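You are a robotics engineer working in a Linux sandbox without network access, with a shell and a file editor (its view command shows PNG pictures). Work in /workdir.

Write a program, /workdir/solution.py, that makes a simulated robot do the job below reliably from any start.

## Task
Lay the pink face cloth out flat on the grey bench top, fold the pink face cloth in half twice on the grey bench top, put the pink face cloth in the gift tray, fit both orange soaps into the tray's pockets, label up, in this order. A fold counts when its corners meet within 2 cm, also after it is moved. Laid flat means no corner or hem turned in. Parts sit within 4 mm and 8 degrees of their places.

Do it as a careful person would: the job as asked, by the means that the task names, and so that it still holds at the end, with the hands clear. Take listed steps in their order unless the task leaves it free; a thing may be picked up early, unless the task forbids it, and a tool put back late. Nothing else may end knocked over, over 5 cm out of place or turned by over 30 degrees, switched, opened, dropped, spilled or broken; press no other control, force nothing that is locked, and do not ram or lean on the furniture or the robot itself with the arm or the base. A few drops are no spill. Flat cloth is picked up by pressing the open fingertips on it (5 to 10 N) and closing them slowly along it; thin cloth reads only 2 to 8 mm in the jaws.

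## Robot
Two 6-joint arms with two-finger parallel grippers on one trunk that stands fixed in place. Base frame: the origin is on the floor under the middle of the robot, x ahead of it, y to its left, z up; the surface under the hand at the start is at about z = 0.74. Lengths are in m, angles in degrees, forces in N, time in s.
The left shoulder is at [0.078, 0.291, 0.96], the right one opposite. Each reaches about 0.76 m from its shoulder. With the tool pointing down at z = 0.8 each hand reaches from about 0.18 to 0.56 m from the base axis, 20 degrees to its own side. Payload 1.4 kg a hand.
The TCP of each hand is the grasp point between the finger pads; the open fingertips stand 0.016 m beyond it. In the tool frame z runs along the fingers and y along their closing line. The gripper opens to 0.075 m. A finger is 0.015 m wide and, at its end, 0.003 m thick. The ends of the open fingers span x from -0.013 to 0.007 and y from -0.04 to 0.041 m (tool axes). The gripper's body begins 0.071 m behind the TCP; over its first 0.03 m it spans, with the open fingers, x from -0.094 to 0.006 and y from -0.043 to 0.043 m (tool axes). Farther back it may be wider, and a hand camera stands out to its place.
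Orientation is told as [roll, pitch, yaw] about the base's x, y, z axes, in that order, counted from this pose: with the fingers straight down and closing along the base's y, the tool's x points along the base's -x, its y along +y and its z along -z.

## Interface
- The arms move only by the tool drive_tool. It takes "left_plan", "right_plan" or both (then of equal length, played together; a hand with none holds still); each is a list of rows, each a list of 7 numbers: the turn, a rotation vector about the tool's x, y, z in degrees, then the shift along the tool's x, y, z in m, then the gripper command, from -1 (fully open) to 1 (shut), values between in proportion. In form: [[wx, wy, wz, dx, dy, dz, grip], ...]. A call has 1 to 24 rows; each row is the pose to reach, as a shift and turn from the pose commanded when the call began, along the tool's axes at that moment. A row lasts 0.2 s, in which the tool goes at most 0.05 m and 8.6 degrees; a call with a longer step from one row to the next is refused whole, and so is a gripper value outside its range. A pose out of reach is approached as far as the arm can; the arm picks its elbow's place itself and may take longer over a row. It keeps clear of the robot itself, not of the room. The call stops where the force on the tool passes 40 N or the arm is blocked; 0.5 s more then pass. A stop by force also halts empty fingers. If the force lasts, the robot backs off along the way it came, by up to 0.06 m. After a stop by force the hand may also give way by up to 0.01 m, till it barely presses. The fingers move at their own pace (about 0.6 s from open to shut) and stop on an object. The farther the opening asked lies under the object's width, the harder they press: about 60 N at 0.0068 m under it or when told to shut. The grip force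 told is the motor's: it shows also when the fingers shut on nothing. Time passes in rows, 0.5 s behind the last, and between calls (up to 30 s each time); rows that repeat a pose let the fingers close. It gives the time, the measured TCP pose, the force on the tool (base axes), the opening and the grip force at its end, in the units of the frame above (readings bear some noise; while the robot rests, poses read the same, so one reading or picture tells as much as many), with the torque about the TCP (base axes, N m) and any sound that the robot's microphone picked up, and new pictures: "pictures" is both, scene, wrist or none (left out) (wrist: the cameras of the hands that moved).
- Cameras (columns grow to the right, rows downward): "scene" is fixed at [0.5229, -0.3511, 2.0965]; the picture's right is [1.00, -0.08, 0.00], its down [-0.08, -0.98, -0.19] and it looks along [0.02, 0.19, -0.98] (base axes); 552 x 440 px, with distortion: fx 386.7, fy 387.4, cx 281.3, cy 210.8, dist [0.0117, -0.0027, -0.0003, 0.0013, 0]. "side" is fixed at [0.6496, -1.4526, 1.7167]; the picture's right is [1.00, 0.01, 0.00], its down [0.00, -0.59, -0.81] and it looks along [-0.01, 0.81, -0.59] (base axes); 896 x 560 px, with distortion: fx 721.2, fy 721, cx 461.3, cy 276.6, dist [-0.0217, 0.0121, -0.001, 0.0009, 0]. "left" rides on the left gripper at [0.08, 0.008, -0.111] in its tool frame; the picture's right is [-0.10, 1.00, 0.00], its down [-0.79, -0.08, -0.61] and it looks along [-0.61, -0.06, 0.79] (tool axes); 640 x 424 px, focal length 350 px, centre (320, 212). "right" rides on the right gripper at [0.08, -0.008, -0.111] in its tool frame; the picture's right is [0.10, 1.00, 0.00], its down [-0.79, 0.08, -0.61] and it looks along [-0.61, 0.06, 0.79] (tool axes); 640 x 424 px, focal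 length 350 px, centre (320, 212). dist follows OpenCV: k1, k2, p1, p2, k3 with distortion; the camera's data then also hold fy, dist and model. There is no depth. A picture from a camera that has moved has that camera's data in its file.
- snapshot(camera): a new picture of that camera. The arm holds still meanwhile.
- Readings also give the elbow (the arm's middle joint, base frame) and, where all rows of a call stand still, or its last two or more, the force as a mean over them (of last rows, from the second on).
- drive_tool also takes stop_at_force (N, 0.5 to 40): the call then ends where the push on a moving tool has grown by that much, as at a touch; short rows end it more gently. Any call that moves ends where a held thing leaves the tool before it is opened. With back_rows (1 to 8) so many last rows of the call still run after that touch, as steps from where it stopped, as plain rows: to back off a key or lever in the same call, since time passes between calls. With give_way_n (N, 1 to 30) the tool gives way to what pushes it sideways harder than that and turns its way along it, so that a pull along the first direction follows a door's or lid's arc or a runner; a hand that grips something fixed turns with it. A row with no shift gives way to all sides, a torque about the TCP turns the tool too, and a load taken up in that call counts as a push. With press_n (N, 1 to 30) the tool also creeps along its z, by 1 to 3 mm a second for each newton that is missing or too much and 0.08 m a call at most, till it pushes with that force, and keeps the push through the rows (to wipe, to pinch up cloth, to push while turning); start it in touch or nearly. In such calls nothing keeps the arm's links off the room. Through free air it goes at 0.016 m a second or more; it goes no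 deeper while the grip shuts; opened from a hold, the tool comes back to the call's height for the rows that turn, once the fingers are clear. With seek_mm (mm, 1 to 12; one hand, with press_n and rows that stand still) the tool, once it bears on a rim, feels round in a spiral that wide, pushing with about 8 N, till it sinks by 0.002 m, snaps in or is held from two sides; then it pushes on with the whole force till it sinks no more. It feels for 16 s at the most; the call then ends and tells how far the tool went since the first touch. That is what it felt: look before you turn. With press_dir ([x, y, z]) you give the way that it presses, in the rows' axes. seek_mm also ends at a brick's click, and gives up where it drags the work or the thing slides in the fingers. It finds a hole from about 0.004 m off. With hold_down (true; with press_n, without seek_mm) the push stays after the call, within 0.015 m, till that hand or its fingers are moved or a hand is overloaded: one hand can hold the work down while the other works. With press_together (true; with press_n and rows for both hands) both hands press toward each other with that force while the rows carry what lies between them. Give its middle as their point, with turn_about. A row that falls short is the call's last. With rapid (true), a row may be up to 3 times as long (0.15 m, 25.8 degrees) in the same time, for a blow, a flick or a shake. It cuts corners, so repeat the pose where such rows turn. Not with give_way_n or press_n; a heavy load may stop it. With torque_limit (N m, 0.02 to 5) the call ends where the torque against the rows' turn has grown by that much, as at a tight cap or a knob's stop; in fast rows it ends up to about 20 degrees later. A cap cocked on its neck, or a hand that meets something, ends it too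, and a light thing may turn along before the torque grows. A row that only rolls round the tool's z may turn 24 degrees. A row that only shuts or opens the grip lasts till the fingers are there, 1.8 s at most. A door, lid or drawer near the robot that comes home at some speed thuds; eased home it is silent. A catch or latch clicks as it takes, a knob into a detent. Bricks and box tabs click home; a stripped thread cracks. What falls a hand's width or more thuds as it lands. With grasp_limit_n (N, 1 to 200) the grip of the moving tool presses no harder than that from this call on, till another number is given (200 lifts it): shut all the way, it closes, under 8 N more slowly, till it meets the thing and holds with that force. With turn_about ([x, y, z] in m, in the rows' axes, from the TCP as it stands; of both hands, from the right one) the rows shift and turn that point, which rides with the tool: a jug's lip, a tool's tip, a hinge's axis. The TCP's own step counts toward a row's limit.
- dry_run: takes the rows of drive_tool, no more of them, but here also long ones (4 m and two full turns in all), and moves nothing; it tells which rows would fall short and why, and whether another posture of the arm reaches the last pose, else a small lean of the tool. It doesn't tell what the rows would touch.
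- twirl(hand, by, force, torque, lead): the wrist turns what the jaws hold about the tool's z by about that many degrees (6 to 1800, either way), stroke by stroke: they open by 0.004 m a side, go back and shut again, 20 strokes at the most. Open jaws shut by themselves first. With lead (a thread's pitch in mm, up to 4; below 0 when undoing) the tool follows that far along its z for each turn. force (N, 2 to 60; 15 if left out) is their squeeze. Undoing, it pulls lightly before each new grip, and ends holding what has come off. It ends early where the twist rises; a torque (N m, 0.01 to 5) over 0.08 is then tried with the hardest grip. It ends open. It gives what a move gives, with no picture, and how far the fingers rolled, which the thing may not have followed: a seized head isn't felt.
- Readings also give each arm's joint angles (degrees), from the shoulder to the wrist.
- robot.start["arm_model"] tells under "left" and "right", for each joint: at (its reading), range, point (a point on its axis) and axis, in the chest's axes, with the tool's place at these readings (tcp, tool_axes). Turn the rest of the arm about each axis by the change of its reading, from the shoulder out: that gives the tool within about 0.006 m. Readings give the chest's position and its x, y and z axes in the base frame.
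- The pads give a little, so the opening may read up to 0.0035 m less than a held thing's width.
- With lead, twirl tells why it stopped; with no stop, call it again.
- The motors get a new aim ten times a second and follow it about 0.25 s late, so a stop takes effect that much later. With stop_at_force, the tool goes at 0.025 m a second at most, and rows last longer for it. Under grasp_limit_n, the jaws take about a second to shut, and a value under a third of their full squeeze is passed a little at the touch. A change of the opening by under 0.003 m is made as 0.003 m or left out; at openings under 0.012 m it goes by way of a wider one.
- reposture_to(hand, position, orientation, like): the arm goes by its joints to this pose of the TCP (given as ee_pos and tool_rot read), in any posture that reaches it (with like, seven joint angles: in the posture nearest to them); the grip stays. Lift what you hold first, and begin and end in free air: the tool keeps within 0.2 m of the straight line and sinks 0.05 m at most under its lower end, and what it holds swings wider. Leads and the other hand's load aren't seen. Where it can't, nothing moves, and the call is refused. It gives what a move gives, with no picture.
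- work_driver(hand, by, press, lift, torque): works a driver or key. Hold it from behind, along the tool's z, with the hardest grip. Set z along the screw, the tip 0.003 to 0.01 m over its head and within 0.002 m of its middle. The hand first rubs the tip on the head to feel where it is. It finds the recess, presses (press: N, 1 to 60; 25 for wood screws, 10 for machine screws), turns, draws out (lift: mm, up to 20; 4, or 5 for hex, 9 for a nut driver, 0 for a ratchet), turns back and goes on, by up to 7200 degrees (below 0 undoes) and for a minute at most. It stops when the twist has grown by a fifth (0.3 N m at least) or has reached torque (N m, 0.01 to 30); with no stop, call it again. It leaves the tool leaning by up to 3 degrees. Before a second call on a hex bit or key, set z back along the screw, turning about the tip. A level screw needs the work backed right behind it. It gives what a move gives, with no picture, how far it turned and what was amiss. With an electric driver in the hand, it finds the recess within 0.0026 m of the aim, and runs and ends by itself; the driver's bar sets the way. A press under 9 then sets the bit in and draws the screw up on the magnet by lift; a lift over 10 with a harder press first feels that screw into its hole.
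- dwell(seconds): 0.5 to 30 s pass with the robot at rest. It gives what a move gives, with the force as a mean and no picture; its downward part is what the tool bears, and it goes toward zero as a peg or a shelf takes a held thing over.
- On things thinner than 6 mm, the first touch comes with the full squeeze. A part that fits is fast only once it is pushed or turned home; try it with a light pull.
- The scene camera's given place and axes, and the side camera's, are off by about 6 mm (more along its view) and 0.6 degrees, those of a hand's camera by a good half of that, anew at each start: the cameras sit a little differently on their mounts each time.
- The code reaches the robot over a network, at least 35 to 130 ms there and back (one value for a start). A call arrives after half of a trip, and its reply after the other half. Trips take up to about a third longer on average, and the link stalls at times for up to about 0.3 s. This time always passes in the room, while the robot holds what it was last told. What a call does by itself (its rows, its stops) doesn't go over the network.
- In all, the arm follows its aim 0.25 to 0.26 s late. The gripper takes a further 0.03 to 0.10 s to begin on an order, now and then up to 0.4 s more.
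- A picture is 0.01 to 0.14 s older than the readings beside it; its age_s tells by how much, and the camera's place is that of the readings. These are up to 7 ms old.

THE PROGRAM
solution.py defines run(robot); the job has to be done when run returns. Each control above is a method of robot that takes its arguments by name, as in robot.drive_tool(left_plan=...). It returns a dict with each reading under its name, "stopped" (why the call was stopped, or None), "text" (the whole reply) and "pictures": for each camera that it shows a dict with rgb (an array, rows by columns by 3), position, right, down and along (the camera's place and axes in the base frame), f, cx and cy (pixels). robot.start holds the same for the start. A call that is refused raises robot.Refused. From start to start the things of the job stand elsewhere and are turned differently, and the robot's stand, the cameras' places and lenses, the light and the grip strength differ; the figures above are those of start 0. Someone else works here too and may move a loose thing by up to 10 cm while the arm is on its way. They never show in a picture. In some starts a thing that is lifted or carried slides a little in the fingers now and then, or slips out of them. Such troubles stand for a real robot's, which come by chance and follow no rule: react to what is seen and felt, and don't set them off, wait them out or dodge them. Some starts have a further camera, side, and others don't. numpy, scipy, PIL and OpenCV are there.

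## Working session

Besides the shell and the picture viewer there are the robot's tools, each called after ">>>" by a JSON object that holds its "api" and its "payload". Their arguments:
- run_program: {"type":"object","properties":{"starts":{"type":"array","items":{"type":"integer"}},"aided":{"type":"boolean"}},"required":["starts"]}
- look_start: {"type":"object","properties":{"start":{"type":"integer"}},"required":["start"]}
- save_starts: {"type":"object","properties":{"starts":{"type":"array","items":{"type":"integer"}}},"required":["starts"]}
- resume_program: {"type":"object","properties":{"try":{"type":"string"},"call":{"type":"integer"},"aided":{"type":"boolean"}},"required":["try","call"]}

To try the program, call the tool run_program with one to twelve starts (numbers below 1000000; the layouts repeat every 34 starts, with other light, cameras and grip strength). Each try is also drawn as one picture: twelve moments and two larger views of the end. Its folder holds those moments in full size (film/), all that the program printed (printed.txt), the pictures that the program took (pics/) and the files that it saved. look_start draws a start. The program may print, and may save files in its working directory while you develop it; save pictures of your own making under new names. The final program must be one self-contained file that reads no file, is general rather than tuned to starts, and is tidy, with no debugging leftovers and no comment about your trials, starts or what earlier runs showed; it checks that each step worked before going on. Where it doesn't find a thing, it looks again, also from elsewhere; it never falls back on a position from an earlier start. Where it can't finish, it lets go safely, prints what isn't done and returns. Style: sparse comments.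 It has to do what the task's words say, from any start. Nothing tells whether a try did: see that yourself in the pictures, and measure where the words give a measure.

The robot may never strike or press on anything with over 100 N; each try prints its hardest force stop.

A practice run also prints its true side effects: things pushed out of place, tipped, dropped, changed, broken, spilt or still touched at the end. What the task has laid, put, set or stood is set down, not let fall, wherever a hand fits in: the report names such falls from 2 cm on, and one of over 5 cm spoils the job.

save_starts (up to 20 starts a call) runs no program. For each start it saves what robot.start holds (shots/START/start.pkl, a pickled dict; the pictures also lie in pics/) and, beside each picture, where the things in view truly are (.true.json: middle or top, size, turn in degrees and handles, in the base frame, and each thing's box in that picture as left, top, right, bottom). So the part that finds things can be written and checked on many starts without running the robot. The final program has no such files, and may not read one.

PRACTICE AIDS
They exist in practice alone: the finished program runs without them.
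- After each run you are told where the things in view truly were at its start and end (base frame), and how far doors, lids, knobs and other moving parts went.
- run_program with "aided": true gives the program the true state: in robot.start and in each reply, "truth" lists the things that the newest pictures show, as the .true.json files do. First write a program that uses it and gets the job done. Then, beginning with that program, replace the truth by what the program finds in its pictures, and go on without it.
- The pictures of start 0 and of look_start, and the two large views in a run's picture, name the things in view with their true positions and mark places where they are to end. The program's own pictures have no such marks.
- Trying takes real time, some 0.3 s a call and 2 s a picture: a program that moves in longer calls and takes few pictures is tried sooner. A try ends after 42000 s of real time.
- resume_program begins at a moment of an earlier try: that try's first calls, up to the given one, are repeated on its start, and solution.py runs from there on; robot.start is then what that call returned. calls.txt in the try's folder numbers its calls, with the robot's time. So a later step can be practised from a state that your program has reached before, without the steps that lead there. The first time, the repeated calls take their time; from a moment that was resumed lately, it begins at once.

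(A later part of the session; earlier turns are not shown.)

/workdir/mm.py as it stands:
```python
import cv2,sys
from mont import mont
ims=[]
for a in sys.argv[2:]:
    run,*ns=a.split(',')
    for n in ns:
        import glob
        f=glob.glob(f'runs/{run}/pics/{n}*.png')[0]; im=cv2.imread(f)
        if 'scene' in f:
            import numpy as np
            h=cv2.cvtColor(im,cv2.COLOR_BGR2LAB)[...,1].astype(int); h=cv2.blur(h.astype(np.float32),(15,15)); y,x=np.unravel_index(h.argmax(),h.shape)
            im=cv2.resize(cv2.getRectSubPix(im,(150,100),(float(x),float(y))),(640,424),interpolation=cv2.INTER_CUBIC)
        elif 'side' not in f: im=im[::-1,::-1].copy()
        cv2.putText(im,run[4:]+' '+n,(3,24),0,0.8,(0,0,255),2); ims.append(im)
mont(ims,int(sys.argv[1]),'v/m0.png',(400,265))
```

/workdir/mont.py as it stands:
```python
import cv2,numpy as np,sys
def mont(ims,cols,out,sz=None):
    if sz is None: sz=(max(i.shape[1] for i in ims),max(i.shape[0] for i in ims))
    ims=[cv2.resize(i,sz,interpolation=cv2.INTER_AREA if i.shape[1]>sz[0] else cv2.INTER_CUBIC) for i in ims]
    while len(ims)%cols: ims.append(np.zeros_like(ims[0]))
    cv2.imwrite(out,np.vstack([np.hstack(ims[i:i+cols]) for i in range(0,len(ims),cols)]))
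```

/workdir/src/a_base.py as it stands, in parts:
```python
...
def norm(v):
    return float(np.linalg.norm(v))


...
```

```bash
cd /workdir; cat runs/050_start140/log.txt | cut -c1-210 | sed -n '/FOLD1/,$p' | head -120; ls runs/050_start140 runs/050_start140/pics | grep -v json| tr '\n' ' '
```

```text
FOLD1
  sight left [ 1. -4.] [ 10. -17.] 0.97
  sight right [-7.  5.] [ 10. -23.] 0.96
  sight left [0. 0.] [ 11. -21.] 0.96
  sight right [ 0. -1.] [  3. -18.] 0.96
  touch   t=83 l p=[0.316 0.246 0.761] e=[-14.8   3.8   1.2] rot=[  9. -13. -87.] F=[-3.  2. 18.] w=0.0479 ff=0.3
  touch   t=83 r p=[0.342 0.012 0.76 ] e=[-2.7 -0.5  1.7] rot=[-12. -17.  99.] F=[2. 1. 7.] w=0.0482 ff=0.0
  level left 0.8 -1.0
  level right 0.4 -1.8
  touch   t=86 l p=[0.331 0.244 0.76 ] e=[-2.6  1.6  3.3] rot=[ -3. -14. -84.] F=[-2. -1. 11.] w=0.0477 ff=0.0
  touch   t=86 r p=[0.349 0.01  0.758] e=[ 1.1 -2.9  2.7] rot=[  2. -18.  94.] F=[-3. -2.  9.] w=0.0482 ff=0.0
  sight left [2. 2.] [ 11. -21.] 0.96
  gauge l in=-4.8 side=0.2 level=2.5
  sight right [2. 0.] [  3. -19.] 0.96
  gauge r in=-1.0 side=-2.9 level=1.6
  LEVEL l layers=1 bench=1.5 step=1.6 trim=-2.8
  LEVEL r layers=1 bench=0.7 step=1.2 trim=-3.3
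  pinch   t=90 l p=[0.346 0.246 0.758] e=[-5.5 -0.1  2.2] rot=[  7. -14. -86.] F=[-6. -0. 14.] w=0.0036 ff=52.8
  pinch   t=90 r p=[0.365 0.01  0.756] e=[-4.6 -1.7  1.7] rot=[ -7. -18.  98.] F=[-6. -4. 10.] w=0.0034 ff=52.3
BITE left 31 -22 0.0036
BITE right 35 19 0.0034
  carry   t=92 l p=[0.321 0.243 0.901] e=[6.2 0.6 1.2] rot=[  2. -14. -85.] F=[ 0.  2. -3.] w=0.0034 ff=53.0
  carry   t=92 r p=[0.336 0.012 0.898] e=[ 4.1  3.3 -0.4] rot=[ -1. -19.  96.] F=[ 0. -2. -4.] w=0.0032 ff=52.7
  carry   t=94 l p=[0.338 0.232 0.815] e=[ 3.4 -0.5 -0.7] rot=[  1. -14. -85.] F=[ 0. -2.  3.] w=0.0034 ff=53.1
  carry   t=94 r p=[ 0.361 -0.003  0.813] e=[ 1.4  2.5 -0.6] rot=[ -0. -18.  96.] F=[-4. -1.  2.] w=0.0032 ff=52.6
  sight left [-8.  6.] [ 13. -19.] 0.98
  sight right [ 1. -3.] [  5. -19.] 0.96
  ASIDE 13 [ 7. -3.] 1
TR lay L tip [357, 196, 59] C [350, 214, 61] D [486, 232, 4] sh [4, -19] | R tip [360, -31, 58] B [363, -41, 71] A [498, -35, 3] sh [4, -18] top 71
  carry   t=97 l p=[0.379 0.237 0.823] e=[ 1.1 -0.1 -0.3] rot=[  1. -14. -85.] F=[-8. -0. -0.] w=0.0034 ff=53.2
  carry   t=97 r p=[0.412 0.002 0.821] e=[ 0.5  1.8 -1. ] rot=[ -0. -18.  95.] F=[-9. -6.  0.] w=0.0032 ff=53.0
  sight left [-1.  3.] [  5. -18.] 0.98
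  sight right [ 4. -1.] [  5. -18.] 0.97
  ASIDE 8 [ 4. -0.] 3
  SPAN [np.float64(135.6), np.float64(146.3)] 0.1375
TR lay L tip [398, 198, 68] C [391, 217, 70] D [486, 232, 4] sh [3, -17] | R tip [411, -31, 65] B [413, -40, 78] A [498, -35, 3] sh [8, -17] top 80
  carry   t=100 l p=[0.381 0.239 0.824] e=[ 1.2 -0.4  0.4] rot=[  1. -14. -85.] F=[-7. -1.  0.] w=0.0034 ff=52.7
  carry   t=100 r p=[0.419 0.004 0.821] e=[ 0.5  2.3 -0.4] rot=[ -1. -18.  96.] F=[-10.  -6.   0.] w=0.0032 ff=53.0
  sight left [0. 1.] [  5. -17.] 0.98
  sight right [ 0. -3.] [  9. -16.] 0.98
  ASIDE 8 [ 4. -0.] 2
  SPAN [np.float64(132.7), np.float64(144.1)] 0.1364
TR lay L tip [400, 198, 68] C [393, 217, 71] D [486, 232, 4] sh [3, -18] | R tip [418, -29, 66] B [419, -39, 79] A [498, -35, 3] sh [8, -17] top 81
  carry   t=102 l p=[0.412 0.241 0.796] e=[ 2.  -0.2  0.1] rot=[  1. -14. -85.] F=[-7. -1.  1.] w=0.0034 ff=52.5
  carry   t=102 r p=[0.451 0.008 0.794] e=[2.7 3.6 0.3] rot=[ -1. -18.  96.] F=[-10.  -6.  -0.] w=0.0032 ff=52.8
  sight left [-1.  1.] [  5. -17.] 0.98
  sight right [ 3. -2.] [  9. -17.] 0.98
  ASIDE 5 [3. 0.] 2
  SPAN [np.float64(128.4), np.float64(137.2)] 0.129
TR lay L tip [430, 197, 40] C [424, 217, 42] D [486, 232, 4] sh [2, -18] | R tip [447, -31, 39] B [449, -40, 51] A [498, -35, 3] sh [10, -18] top 52
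  carry   t=107 l p=[0.421 0.24  0.769] e=[-0.6 -1.9  1.2] rot=[ -0. -14. -85.] F=[-7. -1.  2.] w=0.0034 ff=52.8
  carry   t=107 r p=[0.465 0.007 0.768] e=[1.3 1.3 2.9] rot=[ -0. -18.  96.] F=[-10.  -6.   2.] w=0.0032 ff=52.8
  carry   t=108 l p=[0.423 0.241 0.767] e=[ 1.6 -1.5  3.5] rot=[  0. -14. -85.] F=[-4. -2.  4.] w=0.0034 ff=53.4
  carry   t=108 r p=[0.467 0.007 0.766] e=[3.4 1.9 4.1] rot=[ -1. -19.  96.] F=[-9. -5.  3.] w=0.0032 ff=53.4
  carry   t=110 l p=[0.434 0.243 0.77 ] e=[-1.1 -0.5  0.6] rot=[ 17. -14. -89.] F=[-8. -1.  4.] w=0.0464 ff=0.0
  carry   t=110 r p=[0.475 0.005 0.768] e=[-2.1 -2.   0.6] rot=[-18. -17. 101.] F=[-9. -5.  2.] w=0.0461 ff=0.0
  carry   t=112 l p=[0.466 0.246 0.816] e=[ 0.8  0.5 -0.8] rot=[ 18. -14. -89.] F=[-1. -1. -4.] w=0.0464 ff=0.1
  carry   t=112 r p=[0.508 0.009 0.818] e=[ 0.4 -0.7  3.2] rot=[-19. -17. 101.] F=[-4. -2. -2.] w=0.0461 ff=0.0
LOOK t=118/489 area=0.52 angles=[113, 98, 103, 99] open=0.52 top=0.764 oc=[[0.475, 0.272, 0.743], [0.477, 0.26, 0.757], [0.491, 0.0, 0.744], [0.498, 0.015, 0.743]]
ST fold1 B-A[-8, -14] C-D[1, -12] z [3, 4, 17, 3] A [497, -31] D [496, 227] top 24 t=118
FOLD2
  sight left [-1.  0.] [ 13. -19.] 0.96
  sight left [-1.  1.] [ 12. -19.] 0.95
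  touch   t=128 l p=[0.426 0.264 0.761] e=[-0.5  2.5 -0.6] rot=[-14.  -0.   4.] F=[-2. -1.  7.] w=0.0529 ff=0.1
  level left -1.8 -2.8
  touch   t=131 l p=[0.424 0.26  0.759] e=[-2.2  1.1  4.5] rot=[-1.  0.  4.] F=[1. 0. 8.] w=0.0529 ff=0.0
  sight left [-3. -2.] [ 11. -18.] 0.9
  gauge l in=-3.1 side=-2.1 level=6.4
  LEVEL l layers=2 bench=-0.3 step=4.0 trim=-3.2
  pinch   t=134 l p=[0.424 0.248 0.756] e=[-1.3  8.9  2.9] rot=[-17.   0.   4.] F=[ 0.  3. 14.] w=0.007 ff=25.1
  carry   t=136 l p=[0.425 0.239 0.774] e=[-0.9  4.8 -3.3] rot=[-18.   0.   4.] F=[-1.  1. -3.] w=0.0065 ff=22.0
  carry   t=138 l p=[0.434 0.143 0.849] e=[0.8 0.4 1.2] rot=[-1.  0.  3.] F=[-9.  4. -0.] w=0.0065 ff=21.4
  carry   t=140 l p=[0.439 0.096 0.856] e=[1.  1.2 3. ] rot=[-0.  0.  4.] F=[-11.   6.  -1.] w=0.0065 ff=21.3
  sight left [-13.  12.] [ 11. -20.] 0.93
  ASIDE 0 [-12.] -2
TR lay L tip [443, 58, 100] C [494, 57, 120] D [485, 80, 100] sh [7, -8] | R tip [173, -544, 173] B [489, -37, 5] A [498, -24, 3] sh [4, -20] top 126
  carry   t=142 l p=[0.44  0.068 0.829] e=[2.6 0.3 2.5] rot=[-0. -0.  4.] F=[-11.   7.  -1.] w=0.0065 ff=21.6
  sight left [-9. -3.] [ 8. -7.] 0.94
  ASIDE 0 [-12.] -2
  SPAN [np.float64(138.0)] 0.136
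TR lay L tip [444, 30, 73] C [494, 30, 93] D [484, 52, 74] sh [7, -10] | R tip [173, -543, 173] B [489, -37, 5] A [498, -24, 3] sh [4, -20] top 101
  carry   t=144 l p=[0.442 0.056 0.811] e=[2.8 1.3 1.5] rot=[-0. -0.  4.] F=[-10.   6.  -0.] w=0.0065 ff=21.5
  sight left [-11.  -2.] [ 8. -9.] 0.97
  ASIDE 0 [-13.] -3
  SPAN [np.float64(136.8)] 0.132
TR lay L tip [442, 17, 53] C [493, 16, 73] D [483, 39, 54] sh [7, -11] | R tip [172, -543, 173] B [489, -37, 5] A [498, -24, 3] sh [4, -20] top 83
  carry   t=148 l p=[0.439 0.038 0.779] e=[-0.5 -0.3  2.5] rot=[ 0. -0.  3.] F=[-10.   6.   2.] w=0.0065 ff=22.2
  carry   t=150 l p=[0.44  0.037 0.776] e=[ 0.5 -1.3  6.4] rot=[-0. -0.  4.] F=[ 2. -1.  5.] w=0.0065 ff=22.1
  carry   t=152 l p=[0.436 0.024 0.78 ] e=[-4.4  2.1  3.2] rot=[-17.   1.   4.] F=[-9.  7.  2.] w=0.0524 ff=0.1
  carry   t=154 l p=[0.437 0.023 0.818] e=[-3.5  0.9 -6.1] rot=[-17.   1.   4.] F=[-1.  2. -3.] w=0.0524 ff=0.0
LOOK t=160/699 area=0.27 angles=[100, 92, 100, 98] open=0.27 top=0.784 oc=[[0.486, 0.02, 0.764], [0.487, 0.012, 0.76], [0.486, 0.011, 0.745], [0.494, 0.025, 0.743]]
ST fold2 B[-13, 9] C[-13, 8] D[-4, 8] max=16 z [3, 5, 20, 24] A [-7, -495] top 44 t=160
STOW
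  plans [(16, 8, 90), (9, 8, 180), (68, 8, 270)]
  tray [ 3.798  6.042 -5.957] {'rough': 1.46, 'tray': [0.99]}
  sight right [1. 6.] [  5. -19.] 0.97
  sight right [ 1. -2.] [  6. -13.] 0.97
  touch   t=173 r p=[0.463 0.021 0.767] e=[ 1.8 -1.5  2.8] rot=[17. -8.  3.] F=[0. 2. 3.] w=0.0635 ff=0.1
  level right 1.5 -0.4
  touch   t=176 r p=[0.462 0.027 0.764] e=[0.8 3.2 4.3] rot=[ 7. -8.  5.] F=[-1. -3.  6.] w=0.0637 ff=0.1
  sight right [-14.  -2.] [  7. -15.] 0.94
  gauge r in=3.6 side=-1.2 level=11.5
  LEVEL r layers=4 bench=2.1 step=10.0 trim=0.9
  pinch   t=180 r p=[0.464 0.044 0.761] e=[ 4.1 -5.7  7.7] rot=[40. -6. -1.] F=[-5. -6. 13.] w=0.0112 ff=53.3
ST held B[2, 5] C[-7, 4] D[-12, 6] max=15 z [4, 12, 26, 46] A [9, -498] top 46 t=182
  carry   t=184 r p=[0.456 0.081 0.895] e=[-0.9  0.8 -6.4] rot=[41. -6.  0.] F=[ 0. -2. -4.] w=0.0104 ff=51.4
  carry   t=187 r p=[ 0.45  -0.176  0.911] e=[-1.9 -7.6 -1.1] rot=[40. -5.  4.] F=[-10.   1.  -2.] w=0.0104 ff=50.8
  tray now [-0.123  0.224 -0.515] {'rough': 0.79, 'tray': (0.79, 0.5413478982063283)}
  carry   t=190 r p=[ 0.458 -0.218  0.809] e=[-1.9 -3.3  3.2] rot=[40. -5.  4.] F=[-7.  1.  2.] w=0.0104 ff=50.9
  carry   t=192 r p=[ 0.464 -0.222  0.792] e=[2.4 3.7 6.4] rot=[33. -7.  5.] F=[ 2. -0.  2.] w=0.0103 ff=50.7
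ST down B[4, 4] C[-3, 2] D[-5, 4] max=9 z [26, 35, 50, 71] A [-299, -444] top 71 t=193
  carry   t=195 r p=[ 0.469 -0.246  0.786] e=[3.2 2.2 2.8] rot=[ 9. -8.  9.] F=[ 9. -1. -1.] w=0.0578 ff=0.0
  carry   t=197 r p=[ 0.464 -0.247  0.829] e=[-1.8  1.2 -0.9] rot=[ 9. -8.  9.] F=[-0. -2. -3.] w=0.0578 ff=0.1
LOOK t=201/968 area=0.25 angles=[100, 99, 116, 97] open=0.25 top=0.786 oc=[[0.491, -0.259, 0.776], [0.49, -0.262, 0.762], [0.491, -0.258, 0.753], [0.496, -0.249, 0.748]]
ST stow B[-8, 6] C[-12, 8] D[-9, 7] max=14 z [8, 13, 22, 36] A [-331, -445] top 46 t=201
BED along -70.0 78.0 across -66.0 79.0 area 0.253 overhang -0.017 tray [ 0.433 -0.22 ]
END 201.4  tray [0.444, -0.238] -79.0
runs/050_start140: calls.txt film film.png log.txt pics printed.txt solution.py  runs/050_start140/pics: 000_left.png 000_right.png 000_scene.png 000_side.png 003_scene.png 005_left.png 009_left.png 022_scene.png 026_left.png 026_right.png 032_left.png 032_right.png 050_scene.png 054_left.png 054_right.png 058_left.png 058_right.png 064_left.png 064_right.png 071_left.png 071_right.png 075_left.png 075_right.png 078_left.png 078_right.png 084_left.png 084_right.png 098_scene.png 100_left.png 104_left.png 110_left.png 119_left.png 123_left.png 128_left.png 142_scene.png 144_right.png 146_right.png 152_right.png 157_right.png 160_right.png 165_scene.png 170_right.png 175_right.png 180_scene.png 
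```

```bash
cd /workdir; python3 mm.py 4 050_start140,084_left,084_right,098_scene,100_left,119_left,128_left,142_scene,144_right,146_right,152_right,157_right,160_right,170_right,175_right,180_scene,000_side
```

```text
(no output)
```

View /workdir/v/m0.png

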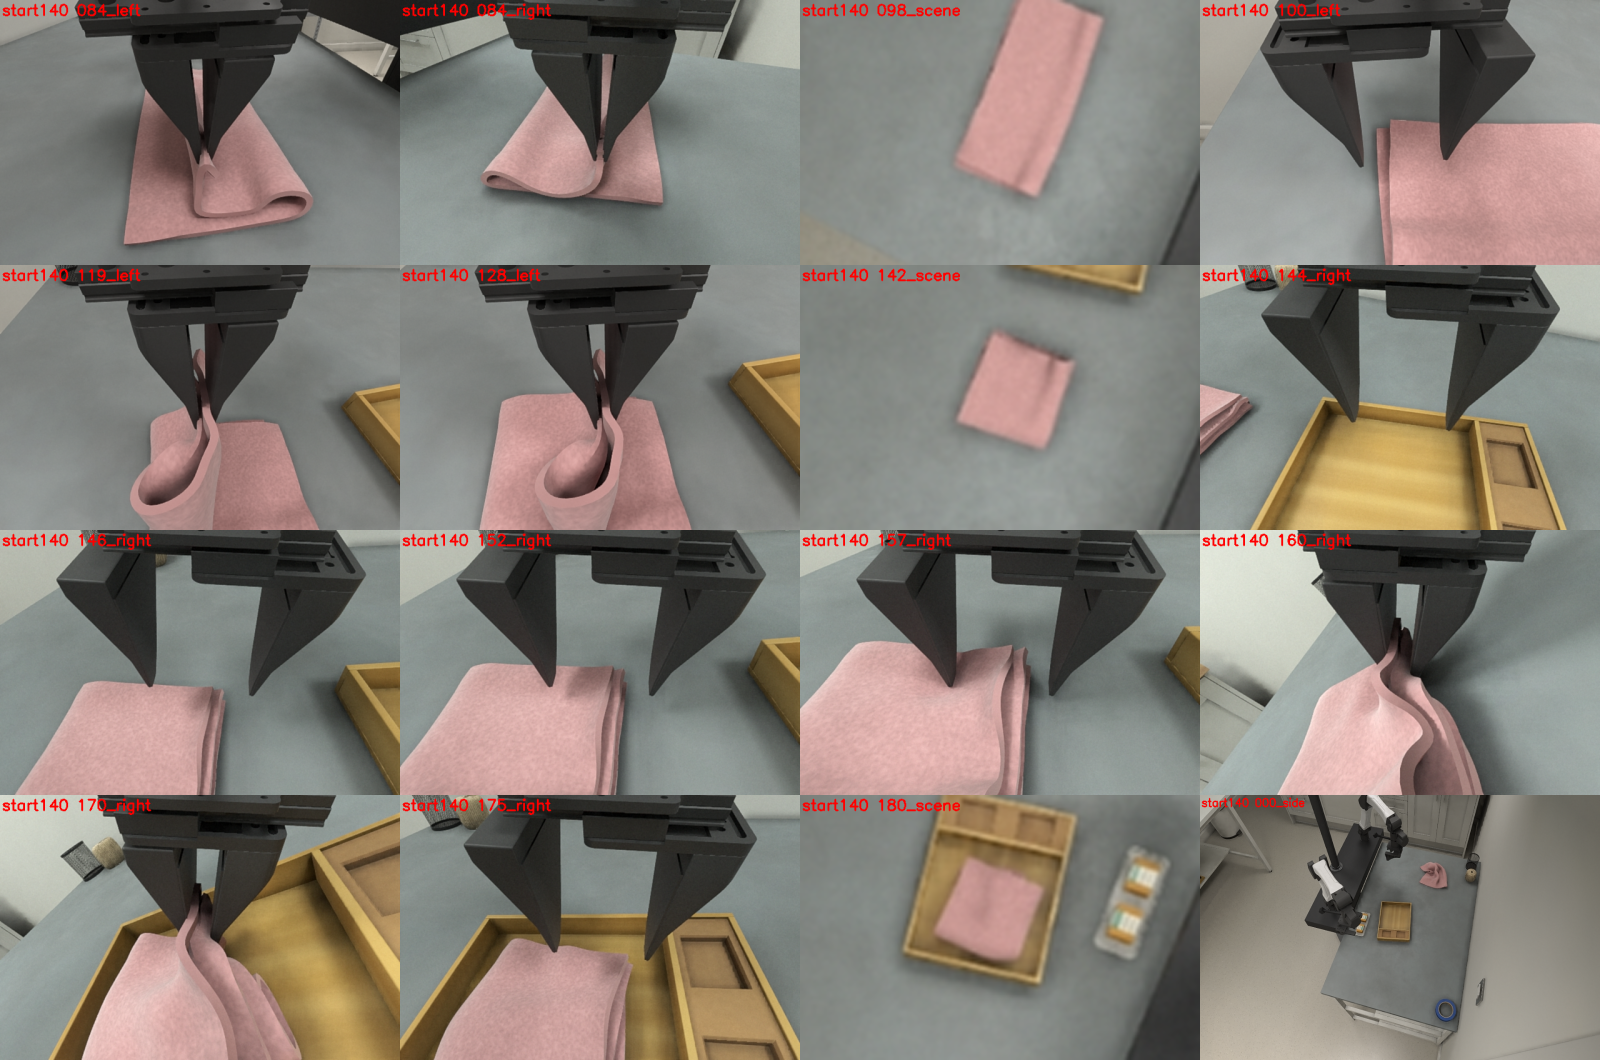

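```bash
cd /workdir; cat r25.py; python3 r25.py 2>&1 | tail -60; which gcc cc g++ clang; nproc
```

```text
import sys,numpy as np
from r24 import R
np.set_printoptions(precision=2,suppress=True,linewidth=220)
R=[c for c in R if c['name']!='050_213']
f=np.array([c['f1'] for c in R]); Y={'gdiff':f[:,2]-f[:,0],'o':(f[:,1]+f[:,3])/2,'gmean':(f[:,0]+f[:,2])/2,'gL':f[:,2],'gR':f[:,0]}
X={}
for i in range(3):
    X[f'ds{i+2}']=[c['span'][i][0]-c['span'][i][1] for c in R]; X[f'ms{i+2}']=[np.mean(c['span'][i]) for c in R]
    X[f'sL{i+2}']=[c['span'][i][0] for c in R]; X[f'sR{i+2}']=[c['span'][i][1] for c in R]
X['pin_y']=[(c['pin'][1]+c['pin'][3])/2 for c in R]; X['pin_d']=[c['pin'][2]-c['pin'][0] for c in R]; X['pin_m']=[(c['pin'][2]+c['pin'][0])/2 for c in R]
X['swing']=[c['swing'] for c in R]; X['biteL']=[c['bite'][0][0] for c in R]; X['biteR']=[c['bite'][1][0] for c in R]; X['gy']=[c['bite'][1][1]+c['bite'][0][1] for c in R]
X['wid']=[c['wid'] for c in R]
X={k:np.array(v,float) for k,v in X.items()}
def fit(y,keys):
    A=np.c_[np.ones(len(y)),np.array([X[k]-X[k].mean() for k in keys]).T]; b=np.linalg.lstsq(A,y,rcond=None)[0]
    H=A@np.linalg.pinv(A); return b,((y-A@b)/(1-np.diag(H))).std()
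print(len(R),{k:(round(v.mean(),1),round(v.std(),1)) for k,v in X.items()})
for n,y in Y.items():
    print(n,y.mean().round(1),y.std().round(1),' '.join(f'{k}:{np.corrcoef(x,y)[0,1]:.2f}' for k,x in X.items()))
    for keys in (['ds2'],['ds3'],['ds4'],['ds2','ds3'],['ds2','ds3','ds4'],['ds2','ds3','pin_y','pin_d'],['ds4','pin_y','pin_d'],['ms3','ms4','pin_m','ds4']):
        print('   ',keys,*fit(y,keys))
Traceback (most recent call last):
  File "/workdir/r25.py", line 5, in <module>
    f=np.array([c['f1'] for c in R]); Y={'gdiff':f[:,2]-f[:,0],'o':(f[:,1]+f[:,3])/2,'gmean':(f[:,0]+f[:,2])/2,'gL':f[:,2],'gR':f[:,0]}
                                                 ~^^^^^
IndexError: too many indices for array: array is 1-dimensional, but 2 were indexed
2which: no gcc in (/usr/local/sbin:/usr/local/bin:/usr/sbin:/usr/bin:/sbin:/bin)
which: no cc in (/usr/local/sbin:/usr/local/bin:/usr/sbin:/usr/bin:/sbin:/bin)
which: no g++ in (/usr/local/sbin:/usr/local/bin:/usr/sbin:/usr/bin:/sbin:/bin)
which: no clang in (/usr/local/sbin:/usr/local/bin:/usr/sbin:/usr/bin:/sbin:/bin)
```

```bash
cd /workdir; cat > mc.py <<'E'
import numpy as np, itertools
rng=np.random.default_rng(0); N=40000
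def rate(gR=4.1,gL=7.9,rho=-0.2,lat=5,o=3.4,cre=3,cbx=3,sA=(6,4),sD=(3,3),sCB=(4,4),creep=21,m=(0,0,0,0,0,0),pairs=None):
    n=lambda s:rng.normal(0,s,N)
    z1,z2=n(1),n(1)
    BAy=gR*z1+m[0]; CDy=gL*(rho*z1+np.sqrt(1-rho**2)*z2)+m[1]; l=n(lat)+m[2]
    DAy=l-(CDy-BAy)/2
    oo=n(o)+m[3]; BAx=-creep/2+oo; CDx=-creep/2-oo+n(cre); CBx=n(cbx)+m[4]
    A=np.zeros((N,2)); B=np.c_[BAx,BAy]; C=np.c_[BAx+CBx,DAy+CDy]; D=C-np.c_[CDx,CDy]
    A=A+np.c_[n(sA[0]),n(sA[1])]; s=np.c_[n(sCB[0]),n(sCB[1])]; C=C+s; D=D+s+np.c_[n(sD[0]),n(sD[1])]
    P=[A,B,C,D]
    return (np.max([np.linalg.norm(P[i]-P[j],axis=1) for i,j in pairs or itertools.combinations(range(4),2)],0)<20).mean().round(3)
print('now',rate(), 'pairs only', rate(pairs=[(0,1),(2,3),(0,3),(1,2)]))
print('gL 4.5',rate(gL=4.5)); print('lat 3',rate(lat=3)); print('both',rate(gL=4.5,lat=3)); print('sA 3.5',rate(sA=(3.5,3)))
print('no stow',rate(sA=(0,0),sD=(0,0),sCB=(0,0))); print('creep 14',rate(creep=14)); print('o 2',rate(o=2))
print('all',rate(gL=4.5,lat=3,o=2.3,sA=(3.5,3)), rate(gL=4.5,lat=3,o=2.3,sA=(3.5,3),sCB=(3,3),sD=(2,2)))
E
python3 mc.py
```

```text
now 0.547 pairs only 0.697
gL 4.5 0.602
lat 3 0.58
both 0.632
sA 3.5 0.607
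no stow 0.833
creep 14 0.705
o 2 0.588
all 0.746 0.822
```

```bash
cd /workdir; for f in x9 x10 x11 x12 x13 x14 x15 x16 x17 x18 x19 x20 x21 x22 x23 x24 x25 x26 x27 x28 x29 x30 x32; do echo "=== $f $(stat -c %y src/$f.py | cut -c6-16) $(grep -E '^def |^class |"""' src/$f.py | tr '\n' ';' | cut -c1-200)"; done; for d in $(ls runs | cut -c1-3 | sort -u); do echo -n "$d:$(ls -d runs/${d}_* | wc -l):$(stat -c %y $(ls -d runs/${d}_* | head -1) | cut -c12-16) "; done; ls *.md notes* 2>/dev/null
```

```text
=== x9 12-31 10:24 def main(robot):;def run(robot):;
=== x10 12-31 11:51 def main(robot):;def run(robot):;
=== x11 12-31 13:55 def main(robot):;def run(robot):;
=== x12 12-31 14:09 def main(robot):;def run(robot):;
=== x13 12-31 15:40 def main(robot):;def run(robot):;
=== x14 01-01 10:44 def defaults():;def views(job, targets, u, v, tag, slopes):;def run(robot):;
=== x15 01-01 09:13 def view(job,tag,xy,way,slope,hands,u,v):;def main(robot):;
=== x16 12-31 19:06 def mid_fold(job,o,hand='left',w0=0.045,ku=0.0,lean=40,push=5.0,way=1,rapid=True,kv=0.0,pitch=0):;
=== x17 12-31 21:20 def main(robot):;
=== x18 12-31 19:57 def peek(job,hand,target,yaw,pitch,dist,roll=0):;    """camera `dist` from target, which is seen 12 degrees above the picture's middle (clear of the fingers)""";def main(robot):;
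=== x19 01-01 00:22 def halve(job, quad, places, yaws, way, span, layers, least, lean, push, end):;    """pinch at places, lift, lay down moving along `way`""";def centre_lift(job,o,hand,span,push,force):;def main(robot)
=== x20 01-01 00:57 def jpinch(job, shape, spots, width, profile, push, layers=1):;def main(robot):;
=== x21 01-01 01:13 def corners_now():;def trial_lay(self, shape, marks, ends, turns, way, height, layers, low=False):;def main(robot):;
=== x22 01-01 01:48 def ridge_stow(self, outline, to_tray=True, ku=0.045, kv=0.062, angle=0, push=9.0, limit=20):;def main(robot):;
=== x23 01-01 02:29 def near_stow(self, outline):;def main(robot):;
=== x24 01-01 02:42 def trial(self, outline, hand, edge, inward, yaw, bite, out, step, land, low=0.004):;def main(robot):;
=== x25 01-01 03:27 def flip_stow(self, outline):;def main(robot):;
=== x26 01-01 04:36 def swivel(self, outline):;def spine_stow(self, outline):;def main(robot):;
=== x27 01-01 10:44 def view(job,tag,xy,way,slopes,hands):;def main(robot):;
=== x28 01-01 13:17 def defaults():;def run(robot):;def main(robot):;
=== x29 01-01 16:32 def setup(robot):;def run(robot):;
=== x30 01-01 17:42 def defaults():;def peek(rig,tag,u,v,hands=()):;def trial(self, outline, K, to_tray):;def run(robot):;def main(robot):;
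=== x32 01-01 19:26 def run(robot):;
003:1:15:08 004:3:15:08 005:12:15:08 006:12:15:08 007:12:15:08 008:6:15:08 009:12:15:08 010:12:15:08 011:8:15:08 012:6:15:08 013:12:15:08 014:12:15:08 015:1:15:08 016:12:15:08 017:1:15:08 018:1:15:08 019:1:15:08 020:1:15:08 021:1:15:08 022:1:15:08 023:1:15:08 024:1:15:08 025:1:15:08 026:12:15:08 027:1:15:08 028:12:15:08 029:1:15:08 030:1:15:08 031:1:15:08 032:1:15:08 033:1:15:08 034:1:15:08 035:1:15:08 036:1:15:09 037:1:15:09 038:4:15:09 039:4:15:09 040:12:15:09 041:12:15:09 042:1:16:39 044:12:17:57 045:12:18:32 046:12:19:38 047:12:20:17 049:12:20:37 050:12:21:29 051:12:22:13 
```

```bash
cd /workdir; cat src/x34.py; cat r24.py; cat r26.py; cat fake.py | head -70
```

```text
VARIANTS = [dict(land=l, rel=r) for r in ('pin', 'high', 'back', 'fast') for l in ('short', 'long')]
def dev_hang(job, tag, hand, u):
    job.rig.stay([hand], pictures='wrist'); c = TRUTH['pink face cloth']; t = tips(*job.rig.pose(hand)); B = np.array([u, left_of(u)])
    f = lambda p: np.round(np.r_[B @ (np.array(p[:2]) - t[:2]), p[2] - BENCH] * 1000).astype(int).tolist()
    P = VAR['pairs']; oc = np.array(c['own_corners'])[[P['right'][1], P['right'][0], P['left'][0], P['left'][1]]]
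    log('HANG', tag, 'tipz', round(1000 * (t[2] - BENCH)), 'centre', f(c['centre']), 'corners', [f(p) for p in c['corners']], 'own', [f(p) for p in oc])
def cycle(self, outline, V):
    log('STOW'); log('VARIANT', V)
    rig, hand, bite = self.rig, 'right', V.get('bite', 0.046)
    quad, u, v = self.frame_of(outline, self.spine)
    at = quad[1] + V.get('inset', 0.027) * unit(quad[0] - quad[1]) + bite * u
    yaw = bearing(u) - 90
    home = self.place(0.12, -0.1)
    turns = self.steady(hand, (at - 0.025 * u, yaw, 8), (at, yaw, 40), (home + 0.06 * u, yaw, 40), (home, yaw, 35), (home - 0.025 * u, yaw, 10), least=-4)
    if not turns: return self.slide(quad, self.place(0.13, -0.07))
    R = tool(yaw, pitch_of(turns[0])); log('  plans', [(0, round(pitch_of(R)), 0)])
    spot = Spot(at, quad[1] + 0.02 * v, R, u, 0.012)
    if not self.pinch(quad, {hand: spot}, bite + 0.018, 4, True, 8.0): return
    rig.stay([hand], pictures='wrist'); dev_state('held', u, v)
    if rig.width(hand) < 0.007:
        log('NOTE thin', rig.width(hand)); return self.unroll({hand: spot}, 0.013, bite + 0.012)
    end = Spot(home, None, R, u, 0.008, spot.trim)
    def down(*stops, **options):
        return self.carry({hand: [(end.at + x * u + V.get('diag', 0) * x * v, self.floor[hand] + z, None, end.stop(0, 0, 0.004 * (z > 0.03))[3]) for x, z in stops]}, **options)
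    self.carry({hand: [(spot.at + x * u, z) for x, z in ((0.005, 0.045), (0.025, 0.095), (0.03, 0.15))]}, {hand: spot.stop(0, 0)[3]})
    if V['land'] == 'short':
        down((0.06, 0.15), step=0.025, hold=1); dev_hang(self, 'air', hand, u)
        down((0.055, 0.105), (0.035, 0.069), (0.013, 0.044), step=0.012)
    else:
        down((0.115, 0.15), step=0.025, hold=1); dev_hang(self, 'air', hand, u)
        down((0.11, 0.11), (0.075, 0.085), (0.04, 0.06), (0.015, 0.042), step=0.012)
    if V['rel'] == 'high': down((0, 0.034), step=0.01, hold=1)
    else: down((0.002, 0.029), (0, 0.022), step=0.01, hold=1)
    dev_hang(self, 'down', hand, u); dev_state('down', u, v)
    width = bite + 0.012
    if V['rel'] == 'pin': self.unroll({hand: end}, 0.013, width)
    elif V['rel'] == 'high': self.unroll({hand: end}, 0.028, width)
    elif V['rel'] == 'fast':
        self.carry({hand: [end.stop(width, self.floor[hand] + 0.016)]}, step=0.04, hold=2)
        self.carry({hand: [end.stop(width, self.floor[hand] + 0.06)]})
    else:
        def stop(w, z, x):
            xy, *rest = end.stop(w, self.floor[hand] + z); return (xy + x * u, *rest)
        self.carry({hand: [stop(w, z, x) for w, z, x in ((0.014, 0.012, 0), (0.023, 0.009, 0.002), (0.032, 0.006, 0.007), (0.041, 0.005, 0.012), (0.05, 0.005, 0.017), (width, 0.005, 0.02))]}, hold=1)
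        self.carry({hand: [stop(width, z, 0.02) for z in (0.015, 0.03, 0.06)]})
    self.spine = u
def put_in(self, outline):
    k = int(abs(self.rig.robot.start['pictures']['scene']['position'][0]) * 1e4)
    for i in range(9):
        if not 0.2 < outline.area / CLOTH ** 2 < 0.34: break
        outline = self.attempt(cycle, self, outline, VARIANTS[(k + 3 * i) % len(VARIANTS)])
        dev_state('stow', self.spine, left_of(self.spine)); log('BED along 0 0 across 0 0 area', round(outline.area / CLOTH ** 2, 3))
    if i: raise TimeoutError
    return outline
Cloth.put_in = put_in
real_run=run
def run(robot):
    dev_reply(robot.start); VAR['cap']=CAP
    try: real_run(robot)
    except TimeoutError: pass
    except Exception: log('  | EXC',traceback.format_exc()[-600:])
    log('END',NOW[0])
CAP=470
import re,glob,sys,numpy as np
from r22 import nums,st
np.set_printoptions(precision=1,suppress=True,linewidth=220)
R=[]
for r in sys.argv[1:]:
  for f in sorted(glob.glob(f'runs/{r}_start*/log.txt')):
    c=None
    for l in open(f):
        l=l.rstrip().replace('np.float64','')
        if l=='FOLD1': c=dict(name=f.split('/')[1].replace('_start','_'),bite=[],span=[],aside=[],tr=[],car=[],ntr=[])
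        if c is None: continue
        if l.startswith('BITE'): c['bite'].append(nums(l))
        if l.startswith('  SPAN'): c['span'].append(eval(l[7:].rsplit(' ',1)[0]))
        if l.startswith('  ASIDE'): c['aside'].append(nums(l))
        if l.startswith('TR lay'): c['tr'].append(np.array(nums(l))); c['ntr'].append(len(c['car']))
        if l.startswith('  carry'): c['car'].append(np.array(nums(l.split('p=')[1])[:3])*1000)
        if l.startswith('ST fold1'):
            if 'B-A' in l and len(c['tr'])==4 and len(c['car'])>=c['ntr'][-1]+8 and all(None not in s for s in c['span']):
                n=nums(l.split('B-A')[1].replace('C-D','')); c['f1']=np.array(n[:4]); c['A']=np.array(n[8:10]); c['D']=np.array(n[10:12])
                if abs(c['f1']).max()<35: R.append(c)
            c=None
for c in R:
    t=c['tr'][-1]; k=c['ntr'][-1]; car=c['car']
    Lt,C,D,Rt,B,A=t[0:3],t[3:6],t[6:9],t[11:14],t[14:17],t[17:20]
    mL,mR=car[k+2]-car[k-2],car[k+3]-car[k-1]
    c['pin']=np.r_[B[:2]+mR[:2]-A[:2],C[:2]+mL[:2]-D[:2]]
    c['un']=c['f1']-c['pin']; c['swing']=D[0]-A[0]; c['mv']=np.r_[c['A']-A[:2],c['D']-D[:2]]; c['held']=np.r_[B-Rt,C-Lt]
    c['wid']=C[1]-B[1]
if __name__=='__main__':
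  for c in sorted(R,key=lambda c:c['f1'][2]-c['f1'][0]):
    f=lambda v:' '.join(f'{int(round(x)):3d}' for x in v)
    print(c['name'].ljust(8),'f1',f(c['f1']),'| pin',f(c['pin']),'| un',f(c['un']),'| swing',f([c['swing'],(c['aside'] or [[99]])[-1][0]]),'mv',f(c['mv']),'bite',f([c['bite'][1][0],c['bite'][0][0]]),'w',f([c['bite'][1][2]*1e4,c['bite'][0][2]*1e4]),'dspan',f([s[0]-s[1] for s in c['span']]),'wid',f([c['wid']]))
  for k in('f1','pin','un'): a=np.array([c[k] for c in R]); print(k,a.mean(0),a.std(0))
import sys,numpy as np
from r22 import load
np.set_printoptions(precision=1,suppress=True,linewidth=220)
rows=[c for c in load(*sys.argv[1:]) if c['bench']['mx']<36]
def pairs(v):
    B,C,D=np.array(v).reshape(3,2); return np.r_[B,C-D,C-B]
f=lambda v:' '.join(f'{int(round(x)):3d}' for x in v)
for c in sorted(rows,key=lambda c:(*map(str,c['V'].values()),)):
    b,e=pairs(c['bench']['v']),pairs(c['fin']['v'])
    print(c['name'][4:],c['k'],' '.join(map(str,c['V'].values())).ljust(11),'b',f(b),'| d',f(e-b),'| held',f(pairs(c['held']['v'])[:2]),f(c['held']['z'][:2]),'dn',f(pairs(c['down']['v'])[:2]),f(c['down']['z'][:2]),f"w {c['w']:4.1f} {c['w2']:4.1f} ez {c['ez']:4.1f} in {c['g'][0]:4.1f} {c['g'][1]:4.1f}")
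# dry check: kinematic robot with a painted flat cloth
import pickle,json,sys,numpy as np,cv2
G={}; exec(open('solution.py').read(),G); globals().update({k:v for k,v in G.items() if not k.startswith('__')})
import os
SEQ=eval(os.environ.get('SEQ','[0,1,2,3,4]'))
class Fake:
    class Refused(Exception): pass
    def __init__(s,n):
        s.start=pickle.load(open(f'shots/{n}/start.pkl','rb')); s.start['truth']=json.load(open(f'shots/{n}/pics/000_scene.true.json'))['things']; s.st=dict(s.start); s.looks=0
        s.polys=[None,[(.54,.28),(.30,.27),(.29,.02),(.46,.04),(.53,.15)],[(.575,.283),(.31,.283),(.31,.018),(.575,.018)],[(.47,.283),(.335,.283),(.335,.018),(.47,.018)],[(.47,.15),(.335,.15),(.335,.018),(.47,.018)],[(.415,.128),(.28,.128),(.28,-.008),(.415,-.008)]]
        v=View(s.start['pictures']['scene']); v.balance(); o=find_cloth(v); s.polys[0]=o.points; t=find_tray(v); G['find_tray']=lambda view,*a:t; s.polys.append(points_of(t,BED+np.array([[1,1,0],[-1,1,0],[-1,-1,0],[1,-1,0]])*0.068)[:,:2])
    def paint(s,cam):
        cam=dict(cam); im=np.full(cam['rgb'].shape,150,np.uint8); P=np.array(s.polys[SEQ[min(max(s.looks-1,0),len(SEQ)-1)]]); P=np.vstack([np.linspace(a,b,30) for a,b in zip(P,np.roll(P,-1,0))])
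        cv2.fillPoly(im,[np.clip(View(cam).pixels(np.c_[P,np.full(len(P),0.743)]),-5000,5000).astype(np.int32)],(220,160,162)); cam['rgb']=im; return cam
    def drive_tool(s,**k):
        s.st=dict(s.st); s.st['text']=''; s.st['pictures']={}
        for h in('left','right'):
            if h+'_plan' in k:
                rows=np.array(k[h+'_plan']); assert len(rows)<=24
                assert np.linalg.norm(np.diff(np.vstack([np.zeros(3),rows[:,3:6]]),axis=0),axis=1).max()<=(0.15 if k.get("rapid") else 0.05)
                R=Rot.from_euler('xyz',s.st[h+'_tool_rot'],degrees=True).as_matrix()@DOWN; r=rows[-1]
                p=np.array(s.st[h+'_ee_pos'])+R@r[3:6]; R=R@Rot.from_rotvec(r[:3],degrees=True).as_matrix()
                s.st[h+'_ee_pos']=list(p); s.st[h+'_tool_rot']=list(Rot.from_matrix(R@DOWN).as_euler('xyz',degrees=True))
                s.st[h+'_width']=max(float(os.environ.get("W",0.008)),(1-r[6])/2*SPAN); s.st[h+'_finger_force']=50*(r[6]>0.9)
                if k.get('pictures'):
                    g=SIGN[h]; A=np.array([[-0.10*g,1,0],[-.79,-.08*g,-.61],[-.61,-.06*g,.79]])@R.T
                    s.st['pictures'][h]=s.paint(dict(s.start['pictures'][h],position=p+R@[0.08,0.008*g,-0.111],right=A[0],down=A[1],along=A[2]))
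        s.st['time_s']+=0.2*len(rows)+0.6
        return s.st
    def reposture_to(s,hand,position,orientation):
        s.st=dict(s.st); s.st[hand+'_ee_pos']=position; s.st[hand+'_tool_rot']=orientation; return s.st
    def dry_run(s,**k):
        assert all(len(v)<=24 for v in k.values()); return dict(text='every row is in reach')
    def snapshot(s,camera):
        s.looks+=camera=='scene'; return dict(truth=s.start['truth'],text='',pictures={camera:s.paint(s.start['pictures'][camera])})
for n in map(int,sys.argv[1:]):
    f=Fake(n); G['run'](f); print(n,f.st['time_s'])
```

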